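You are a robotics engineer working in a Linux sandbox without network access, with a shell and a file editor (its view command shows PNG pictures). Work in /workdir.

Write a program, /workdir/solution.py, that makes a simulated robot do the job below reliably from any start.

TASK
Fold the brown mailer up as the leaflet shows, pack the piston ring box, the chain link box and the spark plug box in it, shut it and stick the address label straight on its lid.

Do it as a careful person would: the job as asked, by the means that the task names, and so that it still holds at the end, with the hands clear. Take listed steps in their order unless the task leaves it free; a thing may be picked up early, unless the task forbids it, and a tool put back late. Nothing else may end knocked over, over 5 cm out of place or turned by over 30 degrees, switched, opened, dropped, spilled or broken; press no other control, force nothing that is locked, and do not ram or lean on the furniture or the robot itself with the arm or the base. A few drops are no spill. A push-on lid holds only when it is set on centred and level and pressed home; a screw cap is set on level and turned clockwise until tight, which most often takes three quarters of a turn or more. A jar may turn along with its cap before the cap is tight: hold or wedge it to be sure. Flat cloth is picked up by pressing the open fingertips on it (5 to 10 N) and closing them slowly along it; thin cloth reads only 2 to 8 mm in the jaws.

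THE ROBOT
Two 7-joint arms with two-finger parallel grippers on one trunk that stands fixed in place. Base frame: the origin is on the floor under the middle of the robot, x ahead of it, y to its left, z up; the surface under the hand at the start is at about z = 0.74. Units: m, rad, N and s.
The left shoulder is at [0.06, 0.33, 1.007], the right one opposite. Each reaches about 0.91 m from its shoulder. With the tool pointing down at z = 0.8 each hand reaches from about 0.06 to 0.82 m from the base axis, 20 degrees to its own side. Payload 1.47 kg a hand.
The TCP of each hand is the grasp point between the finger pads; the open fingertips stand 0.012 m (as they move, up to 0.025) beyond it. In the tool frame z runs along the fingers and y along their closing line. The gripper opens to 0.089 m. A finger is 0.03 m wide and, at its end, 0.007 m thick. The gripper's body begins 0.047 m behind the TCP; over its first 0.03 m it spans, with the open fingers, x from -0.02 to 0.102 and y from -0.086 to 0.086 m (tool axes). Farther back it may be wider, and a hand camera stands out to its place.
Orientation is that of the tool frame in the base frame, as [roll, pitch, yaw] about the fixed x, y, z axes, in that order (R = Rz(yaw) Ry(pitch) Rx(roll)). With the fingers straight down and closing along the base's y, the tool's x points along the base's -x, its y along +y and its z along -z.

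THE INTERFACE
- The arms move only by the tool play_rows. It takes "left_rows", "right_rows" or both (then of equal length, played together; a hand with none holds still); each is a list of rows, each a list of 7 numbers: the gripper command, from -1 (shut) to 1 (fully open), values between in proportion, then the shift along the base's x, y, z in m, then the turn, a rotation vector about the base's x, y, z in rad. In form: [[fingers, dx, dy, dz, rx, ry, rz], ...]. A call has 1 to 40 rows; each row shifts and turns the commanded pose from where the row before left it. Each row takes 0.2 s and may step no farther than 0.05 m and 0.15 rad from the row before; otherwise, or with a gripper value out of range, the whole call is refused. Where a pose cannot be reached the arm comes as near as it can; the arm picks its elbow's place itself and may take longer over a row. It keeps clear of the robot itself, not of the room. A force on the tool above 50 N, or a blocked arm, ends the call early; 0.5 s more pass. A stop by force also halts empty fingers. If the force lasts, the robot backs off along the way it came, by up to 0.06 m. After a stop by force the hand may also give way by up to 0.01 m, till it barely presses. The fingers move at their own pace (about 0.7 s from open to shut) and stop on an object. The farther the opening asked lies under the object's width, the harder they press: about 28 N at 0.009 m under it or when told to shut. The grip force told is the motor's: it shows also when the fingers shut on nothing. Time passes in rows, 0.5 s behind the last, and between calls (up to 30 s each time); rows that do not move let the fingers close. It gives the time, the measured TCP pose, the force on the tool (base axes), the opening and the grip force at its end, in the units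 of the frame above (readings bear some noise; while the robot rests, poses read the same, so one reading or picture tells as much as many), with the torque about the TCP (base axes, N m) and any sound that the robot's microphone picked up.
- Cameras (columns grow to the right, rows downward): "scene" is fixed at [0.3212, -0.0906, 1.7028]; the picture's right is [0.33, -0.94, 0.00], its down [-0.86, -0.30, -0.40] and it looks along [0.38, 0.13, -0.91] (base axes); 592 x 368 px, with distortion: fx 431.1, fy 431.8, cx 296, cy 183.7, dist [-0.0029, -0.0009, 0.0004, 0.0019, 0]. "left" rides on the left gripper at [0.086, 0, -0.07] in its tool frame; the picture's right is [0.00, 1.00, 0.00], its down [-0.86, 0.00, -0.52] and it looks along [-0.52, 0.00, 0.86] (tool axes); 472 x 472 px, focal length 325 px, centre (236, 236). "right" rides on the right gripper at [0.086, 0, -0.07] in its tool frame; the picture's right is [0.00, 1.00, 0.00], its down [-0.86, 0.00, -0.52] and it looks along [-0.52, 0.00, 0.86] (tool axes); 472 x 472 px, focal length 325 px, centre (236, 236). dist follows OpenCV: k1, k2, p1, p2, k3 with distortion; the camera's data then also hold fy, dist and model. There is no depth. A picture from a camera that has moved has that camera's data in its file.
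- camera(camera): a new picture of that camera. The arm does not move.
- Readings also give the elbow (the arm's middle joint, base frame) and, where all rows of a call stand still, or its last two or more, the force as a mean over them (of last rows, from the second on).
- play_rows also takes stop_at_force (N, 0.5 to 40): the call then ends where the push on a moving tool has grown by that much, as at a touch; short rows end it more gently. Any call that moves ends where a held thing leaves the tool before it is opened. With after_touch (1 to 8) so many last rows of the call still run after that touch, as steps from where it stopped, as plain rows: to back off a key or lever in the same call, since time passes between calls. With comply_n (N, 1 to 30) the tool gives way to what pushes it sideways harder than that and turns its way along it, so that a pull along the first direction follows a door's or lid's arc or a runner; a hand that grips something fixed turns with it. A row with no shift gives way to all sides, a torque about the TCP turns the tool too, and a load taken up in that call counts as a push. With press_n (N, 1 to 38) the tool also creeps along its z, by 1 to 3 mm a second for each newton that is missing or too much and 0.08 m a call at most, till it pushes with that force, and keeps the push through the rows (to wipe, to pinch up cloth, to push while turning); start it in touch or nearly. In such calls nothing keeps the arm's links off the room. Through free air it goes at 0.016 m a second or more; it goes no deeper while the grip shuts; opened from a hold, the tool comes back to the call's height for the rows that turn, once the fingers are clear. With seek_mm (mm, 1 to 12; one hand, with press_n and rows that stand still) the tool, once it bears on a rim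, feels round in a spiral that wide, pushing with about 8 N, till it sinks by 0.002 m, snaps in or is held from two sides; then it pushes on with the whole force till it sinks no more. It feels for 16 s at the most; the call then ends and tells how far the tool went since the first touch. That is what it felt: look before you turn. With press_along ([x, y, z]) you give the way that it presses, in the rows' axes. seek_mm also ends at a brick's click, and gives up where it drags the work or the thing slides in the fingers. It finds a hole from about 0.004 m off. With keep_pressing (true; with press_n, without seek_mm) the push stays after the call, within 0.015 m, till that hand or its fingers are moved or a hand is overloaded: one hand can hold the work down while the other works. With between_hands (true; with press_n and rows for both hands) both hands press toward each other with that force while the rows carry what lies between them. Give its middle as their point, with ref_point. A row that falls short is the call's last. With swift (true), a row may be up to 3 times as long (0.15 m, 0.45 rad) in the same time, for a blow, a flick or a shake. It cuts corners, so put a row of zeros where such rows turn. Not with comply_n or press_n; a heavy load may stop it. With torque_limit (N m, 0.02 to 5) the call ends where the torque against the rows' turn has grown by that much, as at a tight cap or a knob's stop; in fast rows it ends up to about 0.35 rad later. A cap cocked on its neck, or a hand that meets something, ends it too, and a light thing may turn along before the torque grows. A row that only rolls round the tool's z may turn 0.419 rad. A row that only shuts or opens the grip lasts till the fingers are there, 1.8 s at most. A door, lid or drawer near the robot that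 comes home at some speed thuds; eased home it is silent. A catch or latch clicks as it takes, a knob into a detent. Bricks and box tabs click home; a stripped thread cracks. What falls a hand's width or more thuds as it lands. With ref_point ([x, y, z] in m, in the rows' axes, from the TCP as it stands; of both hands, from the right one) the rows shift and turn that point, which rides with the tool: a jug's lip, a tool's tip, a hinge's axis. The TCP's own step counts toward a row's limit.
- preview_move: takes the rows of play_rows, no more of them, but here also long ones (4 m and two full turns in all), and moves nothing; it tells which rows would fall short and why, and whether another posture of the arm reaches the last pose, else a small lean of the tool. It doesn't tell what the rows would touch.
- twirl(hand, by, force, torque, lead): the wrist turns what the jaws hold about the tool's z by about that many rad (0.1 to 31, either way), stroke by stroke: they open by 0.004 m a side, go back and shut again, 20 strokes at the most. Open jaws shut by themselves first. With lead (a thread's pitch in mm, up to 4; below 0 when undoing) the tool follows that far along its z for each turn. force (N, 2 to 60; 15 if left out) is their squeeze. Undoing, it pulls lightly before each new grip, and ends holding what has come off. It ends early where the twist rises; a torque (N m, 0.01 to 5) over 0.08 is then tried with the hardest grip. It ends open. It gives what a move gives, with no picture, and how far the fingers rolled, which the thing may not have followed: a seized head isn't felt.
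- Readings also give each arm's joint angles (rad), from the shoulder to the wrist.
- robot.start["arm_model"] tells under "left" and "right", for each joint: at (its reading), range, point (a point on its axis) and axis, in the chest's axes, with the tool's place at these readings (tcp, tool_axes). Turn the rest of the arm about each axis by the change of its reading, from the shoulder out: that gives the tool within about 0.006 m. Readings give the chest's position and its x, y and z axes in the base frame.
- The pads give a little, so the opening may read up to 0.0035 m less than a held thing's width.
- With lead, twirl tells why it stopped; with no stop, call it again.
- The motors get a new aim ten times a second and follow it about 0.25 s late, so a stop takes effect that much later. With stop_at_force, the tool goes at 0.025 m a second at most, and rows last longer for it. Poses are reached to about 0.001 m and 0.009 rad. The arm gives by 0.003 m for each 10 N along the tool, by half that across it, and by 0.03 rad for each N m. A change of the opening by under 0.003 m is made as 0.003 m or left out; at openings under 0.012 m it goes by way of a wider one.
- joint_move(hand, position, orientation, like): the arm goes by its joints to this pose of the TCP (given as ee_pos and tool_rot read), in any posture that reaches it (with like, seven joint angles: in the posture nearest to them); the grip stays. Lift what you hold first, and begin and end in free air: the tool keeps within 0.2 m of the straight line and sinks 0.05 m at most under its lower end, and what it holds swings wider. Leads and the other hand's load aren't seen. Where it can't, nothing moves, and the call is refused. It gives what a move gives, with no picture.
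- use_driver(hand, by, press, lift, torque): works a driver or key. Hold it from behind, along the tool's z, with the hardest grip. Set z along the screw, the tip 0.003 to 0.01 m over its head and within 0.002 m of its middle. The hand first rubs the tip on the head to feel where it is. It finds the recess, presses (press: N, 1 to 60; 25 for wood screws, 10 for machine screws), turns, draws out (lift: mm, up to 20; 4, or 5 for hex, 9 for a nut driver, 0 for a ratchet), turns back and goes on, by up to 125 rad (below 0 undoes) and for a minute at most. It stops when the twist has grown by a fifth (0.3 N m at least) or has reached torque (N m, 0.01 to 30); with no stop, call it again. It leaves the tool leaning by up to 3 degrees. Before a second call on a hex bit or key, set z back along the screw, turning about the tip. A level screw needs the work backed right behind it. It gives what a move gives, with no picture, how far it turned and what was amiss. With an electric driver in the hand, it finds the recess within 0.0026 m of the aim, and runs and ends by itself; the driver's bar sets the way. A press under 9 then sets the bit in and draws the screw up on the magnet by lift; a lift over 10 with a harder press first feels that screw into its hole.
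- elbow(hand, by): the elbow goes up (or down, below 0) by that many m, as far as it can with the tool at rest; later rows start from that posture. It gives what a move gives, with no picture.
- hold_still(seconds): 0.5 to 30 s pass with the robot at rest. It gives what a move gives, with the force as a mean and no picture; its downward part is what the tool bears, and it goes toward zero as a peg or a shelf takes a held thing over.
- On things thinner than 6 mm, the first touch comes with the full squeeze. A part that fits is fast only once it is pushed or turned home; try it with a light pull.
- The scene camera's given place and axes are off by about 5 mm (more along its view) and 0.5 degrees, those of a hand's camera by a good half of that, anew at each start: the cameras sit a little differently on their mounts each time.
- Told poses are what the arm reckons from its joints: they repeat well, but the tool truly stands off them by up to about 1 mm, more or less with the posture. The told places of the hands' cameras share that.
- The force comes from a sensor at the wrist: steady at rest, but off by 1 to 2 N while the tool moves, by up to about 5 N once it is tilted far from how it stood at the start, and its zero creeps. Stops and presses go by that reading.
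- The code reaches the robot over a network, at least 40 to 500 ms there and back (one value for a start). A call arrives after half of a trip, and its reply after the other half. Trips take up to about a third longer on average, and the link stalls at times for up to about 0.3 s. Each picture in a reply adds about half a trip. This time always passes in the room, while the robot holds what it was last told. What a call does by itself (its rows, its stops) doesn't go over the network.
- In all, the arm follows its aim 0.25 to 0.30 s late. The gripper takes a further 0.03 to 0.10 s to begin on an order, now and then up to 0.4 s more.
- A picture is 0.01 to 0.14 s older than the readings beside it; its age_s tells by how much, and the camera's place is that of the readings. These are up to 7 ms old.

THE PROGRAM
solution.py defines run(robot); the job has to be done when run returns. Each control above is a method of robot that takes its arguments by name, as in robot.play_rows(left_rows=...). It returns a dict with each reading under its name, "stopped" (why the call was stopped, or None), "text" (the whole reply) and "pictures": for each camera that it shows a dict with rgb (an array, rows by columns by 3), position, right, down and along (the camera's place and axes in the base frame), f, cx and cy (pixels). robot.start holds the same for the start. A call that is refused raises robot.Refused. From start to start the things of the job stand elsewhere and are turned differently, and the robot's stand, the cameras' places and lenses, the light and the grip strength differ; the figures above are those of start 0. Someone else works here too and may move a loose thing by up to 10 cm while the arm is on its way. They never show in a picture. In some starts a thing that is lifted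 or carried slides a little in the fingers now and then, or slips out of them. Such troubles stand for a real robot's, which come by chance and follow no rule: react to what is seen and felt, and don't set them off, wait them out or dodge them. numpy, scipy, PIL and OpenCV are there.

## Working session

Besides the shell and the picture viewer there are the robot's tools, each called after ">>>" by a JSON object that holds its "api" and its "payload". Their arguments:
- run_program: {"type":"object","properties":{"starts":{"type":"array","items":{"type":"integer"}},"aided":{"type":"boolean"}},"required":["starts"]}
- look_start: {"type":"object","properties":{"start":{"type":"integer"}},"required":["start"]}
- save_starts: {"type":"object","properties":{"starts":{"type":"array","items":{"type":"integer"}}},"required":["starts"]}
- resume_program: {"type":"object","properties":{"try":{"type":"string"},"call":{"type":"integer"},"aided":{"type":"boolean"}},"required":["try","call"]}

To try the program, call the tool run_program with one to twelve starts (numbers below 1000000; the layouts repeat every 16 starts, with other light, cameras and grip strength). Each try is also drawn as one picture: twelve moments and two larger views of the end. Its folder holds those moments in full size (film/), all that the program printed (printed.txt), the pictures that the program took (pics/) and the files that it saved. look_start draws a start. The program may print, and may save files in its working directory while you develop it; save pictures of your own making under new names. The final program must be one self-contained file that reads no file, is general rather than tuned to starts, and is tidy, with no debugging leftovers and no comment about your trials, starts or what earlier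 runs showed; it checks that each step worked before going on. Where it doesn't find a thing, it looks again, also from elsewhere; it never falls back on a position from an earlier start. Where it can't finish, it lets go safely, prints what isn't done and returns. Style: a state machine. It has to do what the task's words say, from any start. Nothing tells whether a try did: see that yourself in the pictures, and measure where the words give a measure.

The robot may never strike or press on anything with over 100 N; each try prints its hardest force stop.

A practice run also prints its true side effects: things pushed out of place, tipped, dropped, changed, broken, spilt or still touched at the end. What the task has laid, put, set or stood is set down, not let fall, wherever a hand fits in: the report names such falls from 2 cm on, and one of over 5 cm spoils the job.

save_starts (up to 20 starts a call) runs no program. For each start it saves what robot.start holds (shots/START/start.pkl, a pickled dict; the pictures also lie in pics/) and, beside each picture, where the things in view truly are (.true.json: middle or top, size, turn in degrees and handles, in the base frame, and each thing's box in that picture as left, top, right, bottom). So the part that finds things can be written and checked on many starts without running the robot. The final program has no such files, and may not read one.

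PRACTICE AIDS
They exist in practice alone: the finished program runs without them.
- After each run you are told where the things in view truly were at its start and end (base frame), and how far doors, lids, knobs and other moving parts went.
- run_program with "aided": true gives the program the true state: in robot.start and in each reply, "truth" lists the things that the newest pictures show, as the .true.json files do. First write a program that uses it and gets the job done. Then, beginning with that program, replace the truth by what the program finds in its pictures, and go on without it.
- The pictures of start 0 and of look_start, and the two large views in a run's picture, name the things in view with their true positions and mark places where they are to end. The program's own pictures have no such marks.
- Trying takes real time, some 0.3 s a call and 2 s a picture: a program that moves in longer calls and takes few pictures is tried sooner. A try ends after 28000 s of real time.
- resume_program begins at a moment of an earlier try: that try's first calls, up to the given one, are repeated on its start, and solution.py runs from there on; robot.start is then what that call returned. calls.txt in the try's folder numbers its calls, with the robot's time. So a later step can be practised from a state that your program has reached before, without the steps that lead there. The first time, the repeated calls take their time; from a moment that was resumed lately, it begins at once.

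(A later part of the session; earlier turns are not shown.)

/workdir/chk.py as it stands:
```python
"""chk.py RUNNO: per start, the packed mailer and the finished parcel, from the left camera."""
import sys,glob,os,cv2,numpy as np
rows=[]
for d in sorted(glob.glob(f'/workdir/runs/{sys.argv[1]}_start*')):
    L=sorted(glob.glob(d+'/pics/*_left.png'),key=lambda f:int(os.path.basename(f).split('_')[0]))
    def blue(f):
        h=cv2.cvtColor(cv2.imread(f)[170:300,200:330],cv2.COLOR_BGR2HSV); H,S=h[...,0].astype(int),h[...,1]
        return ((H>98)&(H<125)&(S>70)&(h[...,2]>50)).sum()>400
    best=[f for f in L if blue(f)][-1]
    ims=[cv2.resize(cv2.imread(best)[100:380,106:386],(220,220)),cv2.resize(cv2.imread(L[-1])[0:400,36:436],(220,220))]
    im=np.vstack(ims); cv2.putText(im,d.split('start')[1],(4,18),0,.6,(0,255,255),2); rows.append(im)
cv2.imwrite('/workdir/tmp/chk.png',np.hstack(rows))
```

>>> {"api": "run_program", "payload": {"starts": [311,312,314,315,300,302]}}

```text
start 311: the program ran to its end; ended at 1310 s after 625 calls; force stops 1, the hardest at 50 N; side effects: none; picture: runs/131_start311/film.png
truly, at the start (base frame, m): brown mailer middle [0.565, 0.049, 0.741], turned -79.0 degrees; piston ring box middle [0.747, 0.393, 0.748], turned 114.0 degrees; brown mailer inside top [0.569, 0.05, 0.743], turned -79.0 degrees; chain link box middle [0.714, 0.302, 0.748], turned -113.0 degrees; spark plug box middle [0.537, 0.347, 0.75], turned -12.0 degrees; address label middle [0.692, -0.225, 0.815], turned -80.0 degrees; brown mailer right outer wall middle [0.59, -0.071, 0.741], turned to -0.0 degrees (shut 90.0, open 0.0); brown mailer right front ear middle [0.505, -0.077, 0.741], turned to -0.0 degrees (shut 90.0,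 open 0.0); brown mailer right wall top middle [0.596, -0.105, 0.741], turned to 0.0 degrees (shut 90.0, open 0.0); brown mailer right inner wall middle [0.603, -0.139, 0.741], turned to 0.0 degrees (shut 90.0, open 0.0); brown mailer front wall middle [0.482, 0.032, 0.741], turned to 0.0 degrees (shut 90.0, open 0.0); brown mailer right back ear middle [0.67, -0.043, 0.741], turned to 0.0 degrees (shut 90.0, open 0.0); brown mailer left inner wall middle [0.527, 0.237, 0.741], turned to 0.0 degrees (shut 90.0, open 0.0); brown mailer back wall middle [0.649, 0.066, 0.741], turned to -0.0 degrees (shut 90.0, open 0.0); brown mailer left wall top middle [0.534, 0.203, 0.741], turned to 0.0 degrees (shut 90.0, open 0.0); brown mailer left outer wall middle [0.541, 0.169, 0.741], turned to -0.0 degrees (shut 90.0, open 0.0)
truly, at the end (base frame, m): brown mailer middle [0.527, -0.01, 0.741], turned -90.0 degrees; address label middle [0.525, -0.03, 0.804], turned -91.0 degrees; brown mailer right wall top middle [0.527, -0.097, 0.805], turned to 81.0 degrees (shut 90.0, open 0.0); brown mailer left wall top middle [0.527, 0.078, 0.805], turned to 78.8 degrees (shut 90.0, open 0.0); brown mailer right lid wing middle [0.528, -0.087, 0.779], turned to 95.8 degrees (shut 90.0, open 0.0); brown mailer left lid wing middle [0.528, 0.069, 0.779], turned to 92.6 degrees (shut 90.0, open 0.0); brown mailer right outer wall middle [0.527, -0.101, 0.773], turned to 89.6 degrees (shut 90.0, open 0.0); brown mailer left outer wall middle [0.527, 0.081, 0.773], turned to 89.7 degrees (shut 90.0, open 0.0); brown mailer right inner wall middle [0.527, -0.094, 0.775], turned to 98.3 degrees (shut 90.0, open 0.0); brown mailer left inner wall middle [0.527, 0.074, 0.775], turned to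 100.4 degrees (shut 90.0, open 0.0); brown mailer lid middle [0.527, -0.01, 0.802], turned to 91.5 degrees (shut 90.0, open 0.0); brown mailer back wall middle [0.58, -0.01, 0.773], turned to 91.0 degrees (shut 90.0, open 0.0); brown mailer front wall middle [0.473, -0.01, 0.773], turned to 89.4 degrees (shut 90.0, open 0.0); brown mailer tuck flap middle [0.476, -0.01, 0.772], turned to 88.1 degrees (shut 90.0, open 0.0); label feeder middle [0.739, -0.217, 0.777], turned -80.0 degrees
truly, parts that move: brown mailer right outer wall turns from 90 (shut) to 0 (open) degrees: -0 at the start, -0.1 to 90.5 on the way, 89.6 at the end; brown mailer right front ear turns from 90 (shut) to 0 (open) degrees: -0 at the start, -33.2 to 153.6 on the way, 89.5 at the end; brown mailer right wall top turns from 90 (shut) to 0 (open) degrees: 0 at the start, 0 to 84.6 on the way, 81 at the end; brown mailer right inner wall turns from 90 (shut) to 0 (open) degrees: 0 at the start, -0.1 to 154.6 on the way, 98.3 at the end; brown mailer front wall turns from 90 (shut) to 0 (open) degrees: 0 at the start, -2.3 to 148.3 on the way, 89.4 at the end; brown mailer right back ear turns from 90 (shut) to 0 (open) degrees: 0 at the start, -51.4 to 148.3 on the way, 89.5 at the end; brown mailer left inner wall turns from 90 (shut) to 0 (open) degrees: 0 at the start, -0.1 to 154.6 on the way, 100.4 at the end; brown mailer back wall turns from 90 (shut) to 0 (open) degrees: -0 at the start, -0 to 153.1 on the way, 91 at the end

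start 312: the program ran to its end; ended at 1519 s after 641 calls; force stops 0; side effects: none; picture: runs/131_start312/film.png
truly, at the start (base frame, m): brown mailer middle [0.614, 0.048, 0.741], turned -125.0 degrees; piston ring box middle [0.547, 0.376, 0.748], turned 129.0 degrees; brown mailer inside top [0.617, 0.045, 0.743], turned -125.0 degrees; chain link box middle [0.691, 0.371, 0.748], turned 46.0 degrees; spark plug box middle [0.498, 0.229, 0.75], turned -19.0 degrees; address label middle [0.713, -0.229, 0.815], turned -103.0 degrees; brown mailer right inner wall middle [0.504, -0.109, 0.741], turned to 0.0 degrees (shut 90.0, open 0.0); brown mailer right wall top middle [0.524, -0.081, 0.741], turned to 0.0 degrees (shut 90.0, open 0.0); brown mailer right outer wall middle [0.544, -0.053, 0.741], turned to -0.0 degrees (shut 90.0, open 0.0); brown mailer right front ear middle [0.481, 0.005, 0.741], turned to -0.0 degrees (shut 90.0, open 0.0); new cylinder barrel middle [0.49, 0.528, 0.778], turned -90.0 degrees; brown mailer right back ear middle [0.619, -0.092, 0.741], turned to 0.0 degrees (shut 90.0, open 0.0); brown mailer left front ear middle [0.609, 0.187, 0.741], turned to -0.0 degrees (shut 90.0, open 0.0); new cylinder head middle [0.617, 0.528, 0.766], turned -90.0 degrees; brown mailer front wall middle [0.544, 0.097, 0.741], turned to 0.0 degrees (shut 90.0, open 0.0); brown mailer right lid wing middle [0.694, -0.134, 0.741], turned to 0.0 degrees (shut 90.0, open 0.0)
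truly, at the end (base frame, m): brown mailer middle [0.527, -0.009, 0.741], turned -90.0 degrees; address label middle [0.524, -0.029, 0.804], turned -91.0 degrees; brown mailer right wall top middle [0.527, -0.096, 0.805], turned to 81.1 degrees (shut 90.0, open 0.0); brown mailer left wall top middle [0.527, 0.079, 0.805], turned to 80.8 degrees (shut 90.0, open 0.0); brown mailer right lid wing middle [0.528, -0.086, 0.779], turned to 95.7 degrees (shut 90.0, open 0.0); brown mailer right outer wall middle [0.527, -0.1, 0.773], turned to 89.6 degrees (shut 90.0, open 0.0); brown mailer left lid wing middle [0.528, 0.069, 0.779], turned to 94.9 degrees (shut 90.0, open 0.0); brown mailer left outer wall middle [0.527, 0.082, 0.773], turned to 89.6 degrees (shut 90.0, open 0.0); brown mailer right inner wall middle [0.527, -0.093, 0.775], turned to 98.2 degrees (shut 90.0, open 0.0); brown mailer left inner wall middle [0.527, 0.075, 0.775], turned to 98.5 degrees (shut 90.0, open 0.0); brown mailer lid middle [0.528, -0.009, 0.802], turned to 91.5 degrees (shut 90.0, open 0.0); brown mailer back wall middle [0.581, -0.009, 0.773], turned to 91.0 degrees (shut 90.0, open 0.0); brown mailer front wall middle [0.473, -0.009, 0.773], turned to 89.4 degrees (shut 90.0, open 0.0); brown mailer tuck flap middle [0.476, -0.009, 0.772], turned to 88.1 degrees (shut 90.0, open 0.0); label feeder middle [0.759, -0.239, 0.777], turned -104.0 degrees; new cylinder barrel middle [0.49, 0.528, 0.778], turned -90.0 degrees
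truly, parts that move: brown mailer right inner wall turns from 90 (shut) to 0 (open) degrees: 0 at the start, 0 to 154.6 on the way, 98.2 at the end; brown mailer right wall top turns from 90 (shut) to 0 (open) degrees: 0 at the start, -0.5 to 84.4 on the way, 81.1 at the end; brown mailer right outer wall turns from 90 (shut) to 0 (open) degrees: -0 at the start, -0.1 to 90.5 on the way, 89.6 at the end; brown mailer right front ear turns from 90 (shut) to 0 (open) degrees: -0 at the start, -39.4 to 151.5 on the way, 89.5 at the end; brown mailer right back ear turns from 90 (shut) to 0 (open) degrees: 0 at the start, -51.3 to 151.9 on the way, 89.5 at the end; brown mailer left front ear turns from 90 (shut) to 0 (open) degrees: -0 at the start, -39.4 to 151.7 on the way, 89.5 at the end; brown mailer front wall turns from 90 (shut) to 0 (open) degrees: 0 at the start, -2.9 to 149.7 on the way, 89.4 at the end; brown mailer right lid wing turns from 90 (shut) to 0 (open) degrees: 0 at the start, -1.3 to 161.2 on the way, 95.7 at the end

start 314: the program ran to its end; ended at 1484 s after 659 calls; force stops 0; side effects: none; picture: runs/131_start314/film.png
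truly, at the start (base frame, m): brown mailer middle [0.562, -0.09, 0.741], turned -113.0 degrees; piston ring box middle [0.608, 0.224, 0.748], turned -38.0 degrees; brown mailer inside top [0.566, -0.092, 0.743], turned -113.0 degrees; chain link box middle [0.701, 0.303, 0.748], turned -83.0 degrees; spark plug box middle [0.772, 0.105, 0.75], turned -34.0 degrees; address label middle [0.534, -0.377, 0.815], turned -95.0 degrees; brown mailer left front ear middle [0.528, 0.045, 0.741], turned to -0.0 degrees (shut 90.0, open 0.0); brown mailer right front ear middle [0.441, -0.16, 0.741], turned to -0.0 degrees (shut 90.0, open 0.0); brown mailer right outer wall middle [0.514, -0.203, 0.741], turned to -0.0 degrees (shut 90.0, open 0.0); brown mailer right wall top middle [0.5, -0.235, 0.741], turned to 0.0 degrees (shut 90.0, open 0.0); brown mailer front wall middle [0.484, -0.057, 0.741], turned to 0.0 degrees (shut 90.0, open 0.0); brown mailer right inner wall middle [0.487, -0.266, 0.741], turned to 0.0 degrees (shut 90.0, open 0.0); brown mailer left inner wall middle [0.637, 0.086, 0.741], turned to 0.0 degrees (shut 90.0, open 0.0); brown mailer left wall top middle [0.624, 0.055, 0.741], turned to 0.0 degrees (shut 90.0, open 0.0); brown mailer left outer wall middle [0.61, 0.023, 0.741], turned to -0.0 degrees (shut 90.0, open 0.0); new cylinder barrel middle [0.49, 0.428, 0.778], turned -90.0 degrees
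truly, at the end (base frame, m): brown mailer middle [0.525, -0.007, 0.741], turned -90.0 degrees; address label middle [0.522, -0.027, 0.804], turned -91.0 degrees; brown mailer right wall top middle [0.525, -0.095, 0.805], turned to 77.8 degrees (shut 90.0, open 0.0); brown mailer left wall top middle [0.525, 0.08, 0.805], turned to 80.4 degrees (shut 90.0, open 0.0); brown mailer right lid wing middle [0.526, -0.085, 0.779], turned to 94.9 degrees (shut 90.0, open 0.0); brown mailer right outer wall middle [0.525, -0.098, 0.773], turned to 89.7 degrees (shut 90.0, open 0.0); brown mailer left lid wing middle [0.526, 0.07, 0.779], turned to 94.4 degrees (shut 90.0, open 0.0); brown mailer right inner wall middle [0.525, -0.091, 0.775], turned to 101.4 degrees (shut 90.0, open 0.0); brown mailer left outer wall middle [0.525, 0.084, 0.773], turned to 89.6 degrees (shut 90.0, open 0.0); brown mailer left inner wall middle [0.525, 0.076, 0.775], turned to 98.9 degrees (shut 90.0, open 0.0); brown mailer lid middle [0.525, -0.007, 0.802], turned to 91.5 degrees (shut 90.0, open 0.0); brown mailer back wall middle [0.578, -0.007, 0.773], turned to 91.0 degrees (shut 90.0, open 0.0); brown mailer front wall middle [0.471, -0.008, 0.773], turned to 89.4 degrees (shut 90.0, open 0.0); brown mailer tuck flap middle [0.474, -0.008, 0.772], turned to 88.1 degrees (shut 90.0, open 0.0); label feeder middle [0.581, -0.381, 0.777], turned -94.0 degrees; new cylinder barrel middle [0.49, 0.428, 0.778], turned -90.0 degrees
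truly, parts that move: brown mailer left front ear turns from 90 (shut) to 0 (open) degrees: -0 at the start, -33.1 to 153.7 on the way, 89.5 at the end; brown mailer right front ear turns from 90 (shut) to 0 (open) degrees: -0 at the start, -33.1 to 151.4 on the way, 89.5 at the end; brown mailer right outer wall turns from 90 (shut) to 0 (open) degrees: -0 at the start, -0.1 to 90.5 on the way, 89.7 at the end; brown mailer right wall top turns from 90 (shut) to 0 (open) degrees: 0 at the start, -0.2 to 83.2 on the way, 77.8 at the end; brown mailer front wall turns from 90 (shut) to 0 (open) degrees: 0 at the start, -3.5 to 148.2 on the way, 89.4 at the end; brown mailer right inner wall turns from 90 (shut) to 0 (open) degrees: 0 at the start, 0 to 154.6 on the way, 101.4 at the end; brown mailer left inner wall turns from 90 (shut) to 0 (open) degrees: 0 at the start, 0 to 154.5 on the way, 98.9 at the end; brown mailer left wall top turns from 90 (shut) to 0 (open) degrees: 0 at the start, -0.2 to 82.9 on the way, 80.4 at the end

start 315: the program ran to its end; ended at 1422 s after 679 calls; force stops 0; side effects: none; picture: runs/131_start315/film.png
truly, at the start (base frame, m): brown mailer middle [0.572, -0.012, 0.741], turned -108.0 degrees; piston ring box middle [0.441, 0.128, 0.748], turned 5.0 degrees; brown mailer inside top [0.576, -0.014, 0.743], turned -108.0 degrees; chain link box middle [0.497, 0.273, 0.748], turned 74.0 degrees; spark plug box middle [0.736, 0.283, 0.75], turned 40.0 degrees; address label middle [0.642, -0.333, 0.815], turned -122.0 degrees; new cylinder barrel middle [0.49, 0.428, 0.778], turned -90.0 degrees; brown mailer left front ear middle [0.527, 0.12, 0.741], turned to -0.0 degrees (shut 90.0, open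 0.0); new cylinder head middle [0.617, 0.428, 0.766], turned -90.0 degrees; brown mailer left inner wall middle [0.632, 0.169, 0.741], turned to 0.0 degrees (shut 90.0, open 0.0); brown mailer left wall top middle [0.622, 0.137, 0.741], turned to 0.0 degrees (shut 90.0, open 0.0); brown mailer left outer wall middle [0.61, 0.104, 0.741], turned to -0.0 degrees (shut 90.0, open 0.0); brown mailer right front ear middle [0.457, -0.091, 0.741], turned to -0.0 degrees (shut 90.0, open 0.0); brown mailer right inner wall middle [0.511, -0.194, 0.741], turned to 0.0 degrees (shut 90.0, open 0.0); brown mailer right wall top middle [0.522, -0.162, 0.741], turned to 0.0 degrees (shut 90.0, open 0.0); brown mailer right outer wall middle [0.533, -0.129, 0.741], turned to -0.0 degrees (shut 90.0, open 0.0)
truly, at the end (base frame, m): brown mailer middle [0.526, -0.001, 0.741], turned -90.0 degrees; address label middle [0.522, -0.021, 0.804], turned -91.0 degrees; brown mailer right wall top middle [0.527, -0.088, 0.805], turned to 76.7 degrees (shut 90.0, open 0.0); brown mailer left wall top middle [0.526, 0.087, 0.805], turned to 82.1 degrees (shut 90.0, open 0.0); brown mailer right lid wing middle [0.528, -0.078, 0.779], turned to 94.8 degrees (shut 90.0, open 0.0); brown mailer left lid wing middle [0.527, 0.077, 0.779], turned to 95.3 degrees (shut 90.0, open 0.0); brown mailer right outer wall middle [0.527, -0.092, 0.773], turned to 89.7 degrees (shut 90.0, open 0.0); brown mailer left outer wall middle [0.526, 0.09, 0.773], turned to 89.6 degrees (shut 90.0, open 0.0); brown mailer right inner wall middle [0.527, -0.085, 0.775], turned to 102.5 degrees (shut 90.0, open 0.0); brown mailer left inner wall middle [0.526, 0.083, 0.774], turned to 97.2 degrees (shut 90.0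, open 0.0); brown mailer lid middle [0.527, -0.001, 0.802], turned to 91.5 degrees (shut 90.0, open 0.0); brown mailer back wall middle [0.58, 0.0, 0.773], turned to 91.0 degrees (shut 90.0, open 0.0); brown mailer front wall middle [0.472, -0.001, 0.773], turned to 89.4 degrees (shut 90.0, open 0.0); brown mailer tuck flap middle [0.475, -0.001, 0.772], turned to 88.1 degrees (shut 90.0, open 0.0); label feeder middle [0.682, -0.359, 0.777], turned -122.0 degrees; new cylinder barrel middle [0.49, 0.428, 0.778], turned -90.0 degrees
truly, parts that move: brown mailer left front ear turns from 90 (shut) to 0 (open) degrees: -0 at the start, -37.5 to 154 on the way, 89.5 at the end; brown mailer left inner wall turns from 90 (shut) to 0 (open) degrees: 0 at the start, 0 to 154.5 on the way, 97.2 at the end; brown mailer left wall top turns from 90 (shut) to 0 (open) degrees: 0 at the start, -0.2 to 84.5 on the way, 82.1 at the end; brown mailer left outer wall turns from 90 (shut) to 0 (open) degrees: -0 at the start, -0.1 to 90.5 on the way, 89.6 at the end; brown mailer right front ear turns from 90 (shut) to 0 (open) degrees: -0 at the start, -37.5 to 149.9 on the way, 89.5 at the end; brown mailer right inner wall turns from 90 (shut) to 0 (open) degrees: 0 at the start, 0 to 154.6 on the way, 102.5 at the end; brown mailer right wall top turns from 90 (shut) to 0 (open) degrees: 0 at the start, -1 to 81.4 on the way, 76.7 at the end; brown mailer right outer wall turns from 90 (shut) to 0 (open) degrees: -0 at the start, -0 to 90.5 on the way, 89.7 at the end
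pack: a box has slipped out of the jaws

start 300: the program ran to its end; ended at 1397 s after 674 calls; force stops 0; side effects: none; picture: runs/131_start300/film.png
truly, at the start (base frame, m): brown mailer middle [0.585, 0.001, 0.741], turned -29.0 degrees; piston ring box middle [0.643, 0.332, 0.748], turned -124.0 degrees; brown mailer inside top [0.587, 0.005, 0.743], turned -29.0 degrees; chain link box middle [0.774, 0.306, 0.748], turned 135.0 degrees; spark plug box middle [0.475, 0.273, 0.75], turned -101.0 degrees; address label middle [0.699, -0.335, 0.815], turned -56.0 degrees; new cylinder barrel middle [0.49, 0.478, 0.778], turned -90.0 degrees; brown mailer front wall middle [0.544, -0.073, 0.741], turned to 0.0 degrees (shut 90.0, open 0.0); brown mailer left lid wing middle [0.577, 0.199, 0.741], turned to 0.0 degrees (shut 90.0, open 0.0); brown mailer left front ear middle [0.447, -0.019, 0.741], turned to -0.0 degrees (shut 90.0, open 0.0); brown mailer left back ear middle [0.528, 0.129, 0.741], turned to 0.0 degrees (shut 90.0, open 0.0); brown mailer right front ear middle [0.642, -0.126, 0.741], turned to -0.0 degrees (shut 90.0, open 0.0); brown mailer left outer wall middle [0.478, 0.06, 0.741], turned to -0.0 degrees (shut 90.0, open 0.0); brown mailer left inner wall middle [0.417, 0.094, 0.741], turned to 0.0 degrees (shut 90.0, open 0.0); new cylinder head middle [0.617, 0.478, 0.766], turned -90.0 degrees; brown mailer left wall top middle [0.447, 0.077, 0.741], turned to -0.0 degrees (shut 90.0, open 0.0)
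truly, at the end (base frame, m): brown mailer middle [0.525, -0.008, 0.741], turned -90.0 degrees; address label middle [0.523, -0.029, 0.804], turned -91.0 degrees; brown mailer left wall top middle [0.525, 0.079, 0.805], turned to 79.6 degrees (shut 90.0, open 0.0); brown mailer right wall top middle [0.526, -0.096, 0.805], turned to 80.4 degrees (shut 90.0, open 0.0); brown mailer left lid wing middle [0.526, 0.07, 0.779], turned to 93.9 degrees (shut 90.0, open 0.0); brown mailer left outer wall middle [0.525, 0.083, 0.773], turned to 89.6 degrees (shut 90.0, open 0.0); brown mailer right lid wing middle [0.527, -0.085, 0.779], turned to 95.8 degrees (shut 90.0, open 0.0); brown mailer right outer wall middle [0.526, -0.099, 0.773], turned to 89.6 degrees (shut 90.0, open 0.0); brown mailer left inner wall middle [0.525, 0.076, 0.775], turned to 99.6 degrees (shut 90.0, open 0.0); brown mailer right inner wall middle [0.526, -0.092, 0.775], turned to 98.8 degrees (shut 90.0, open 0.0); brown mailer lid middle [0.526, -0.008, 0.802], turned to 91.5 degrees (shut 90.0, open 0.0); brown mailer back wall middle [0.579, -0.008, 0.773], turned to 91.0 degrees (shut 90.0, open 0.0); brown mailer front wall middle [0.471, -0.008, 0.773], turned to 89.3 degrees (shut 90.0, open 0.0); brown mailer tuck flap middle [0.474, -0.008, 0.772], turned to 88.1 degrees (shut 90.0, open 0.0); label feeder middle [0.739, -0.309, 0.777], turned -56.0 degrees; new cylinder barrel middle [0.49, 0.478, 0.778], turned -90.0 degrees
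truly, parts that move: brown mailer front wall turns from 90 (shut) to 0 (open) degrees: 0 at the start, -3 to 148.4 on the way, 89.3 at the end; brown mailer left lid wing turns from 90 (shut) to 0 (open) degrees: 0 at the start, -1.4 to 159.4 on the way, 93.9 at the end; brown mailer left front ear turns from 90 (shut) to 0 (open) degrees: -0 at the start, -33.7 to 154 on the way, 89.5 at the end; brown mailer left back ear turns from 90 (shut) to 0 (open) degrees: 0 at the start, -56.4 to 155.9 on the way, 89.5 at the end; brown mailer right front ear turns from 90 (shut) to 0 (open) degrees: -0 at the start, -33.7 to 150.9 on the way, 89.5 at the end; brown mailer left outer wall turns from 90 (shut) to 0 (open) degrees: -0 at the start, -0.1 to 90.5 on the way, 89.6 at the end; brown mailer left inner wall turns from 90 (shut) to 0 (open) degrees: 0 at the start, 0 to 154.6 on the way, 99.6 at the end; brown mailer left wall top turns from 90 (shut) to 0 (open) degrees: -0 at the start, -0 to 82.5 on the way, 79.6 at the end

start 302: the program ran to its end; ended at 1338 s after 638 calls; force stops 1, the hardest at 50 N; side effects: none; picture: runs/131_start302/film.png
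truly, at the start (base frame, m): brown mailer middle [0.528, 0.063, 0.741], turned -91.0 degrees; piston ring box middle [0.742, 0.258, 0.748], turned -129.0 degrees; brown mailer inside top [0.532, 0.063, 0.743], turned -91.0 degrees; chain link box middle [0.658, 0.276, 0.748], turned -154.0 degrees; spark plug box middle [0.634, 0.372, 0.75], turned 124.0 degrees; address label middle [0.582, -0.234, 0.815], turned -118.0 degrees; brown mailer right front ear middle [0.442, -0.047, 0.741], turned to -0.0 degrees (shut 90.0, open 0.0); brown mailer right wall top middle [0.525, -0.095, 0.741], turned to 0.0 degrees (shut 90.0, open 0.0); brown mailer right outer wall middle [0.526, -0.06, 0.741], turned to -0.0 degrees (shut 90.0, open 0.0); brown mailer right inner wall middle [0.525, -0.129, 0.741], turned to 0.0 degrees (shut 90.0, open 0.0); brown mailer left inner wall middle [0.531, 0.254, 0.741], turned to 0.0 degrees (shut 90.0, open 0.0); brown mailer left wall top middle [0.53, 0.22, 0.741], turned to 0.0 degrees (shut 90.0, open 0.0); brown mailer front wall middle [0.442, 0.064, 0.741], turned to 0.0 degrees (shut 90.0, open 0.0); brown mailer left outer wall middle [0.53, 0.185, 0.741], turned to -0.0 degrees (shut 90.0, open 0.0); brown mailer right back ear middle [0.61, -0.05, 0.741], turned to 0.0 degrees (shut 90.0, open 0.0); brown mailer left back ear middle [0.613, 0.173, 0.741], turned to 0.0 degrees (shut 90.0, open 0.0)
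truly, at the end (base frame, m): brown mailer middle [0.525, 0.081, 0.741], turned -90.0 degrees; address label middle [0.523, 0.061, 0.804], turned -90.0 degrees; brown mailer left wall top middle [0.524, 0.169, 0.805], turned to 81.8 degrees (shut 90.0, open 0.0); brown mailer right wall top middle [0.526, -0.006, 0.805], turned to 77.1 degrees (shut 90.0, open 0.0); brown mailer left lid wing middle [0.526, 0.159, 0.779], turned to 94.3 degrees (shut 90.0, open 0.0); brown mailer left outer wall middle [0.524, 0.172, 0.773], turned to 89.6 degrees (shut 90.0, open 0.0); brown mailer right lid wing middle [0.527, 0.004, 0.779], turned to 95.0 degrees (shut 90.0, open 0.0); brown mailer right outer wall middle [0.526, -0.01, 0.773], turned to 89.7 degrees (shut 90.0, open 0.0); brown mailer left inner wall middle [0.524, 0.165, 0.775], turned to 97.5 degrees (shut 90.0, open 0.0); brown mailer right inner wall middle [0.525, -0.002, 0.775], turned to 102.1 degrees (shut 90.0, open 0.0); brown mailer lid middle [0.525, 0.081, 0.802], turned to 91.5 degrees (shut 90.0, open 0.0); brown mailer back wall middle [0.578, 0.082, 0.773], turned to 91.0 degrees (shut 90.0, open 0.0); label feeder middle [0.623, -0.256, 0.777], turned -118.0 degrees; brown mailer front wall middle [0.471, 0.081, 0.773], turned to 89.3 degrees (shut 90.0, open 0.0); brown mailer tuck flap middle [0.474, 0.081, 0.772], turned to 88.1 degrees (shut 90.0, open 0.0); new cylinder barrel middle [0.44, 0.528, 0.778], turned -90.0 degrees
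truly, parts that move: brown mailer right front ear turns from 90 (shut) to 0 (open) degrees: -0 at the start, -32.4 to 150.8 on the way, 89.5 at the end; brown mailer right wall top turns from 90 (shut) to 0 (open) degrees: 0 at the start, -0.2 to 82.7 on the way, 77.1 at the end; brown mailer right outer wall turns from 90 (shut) to 0 (open) degrees: -0 at the start, -0 to 90.5 on the way, 89.7 at the end; brown mailer right inner wall turns from 90 (shut) to 0 (open) degrees: 0 at the start, 0 to 154.6 on the way, 102.1 at the end; brown mailer left inner wall turns from 90 (shut) to 0 (open) degrees: 0 at the start, 0 to 154.5 on the way, 97.5 at the end; brown mailer left wall top turns from 90 (shut) to 0 (open) degrees: 0 at the start, -0.2 to 84.7 on the way, 81.8 at the end; brown mailer front wall turns from 90 (shut) to 0 (open) degrees: 0 at the start, -1.6 to 148.1 on the way, 89.3 at the end; brown mailer left outer wall turns from 90 (shut) to 0 (open) degrees: -0 at the start, -0 to 90.5 on the way, 89.6 at the end
```

```bash
cd /workdir && python3 - <<'P'
s=open('chk.py').read()
s=s.replace("return ((H>98)&(H<125)&(S>70)&(h[...,2]>50)).sum()>400","return ((H>98)&(H<125)&(S>70)&(h[...,2]>50)).sum()>400 and (((H<5)|(H>172))&(S>140)&(h[...,2]>50)).sum()>300")
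open('chk.py','w').write(s)
P
python3 chk.py 131
```

```text
(no output)
```

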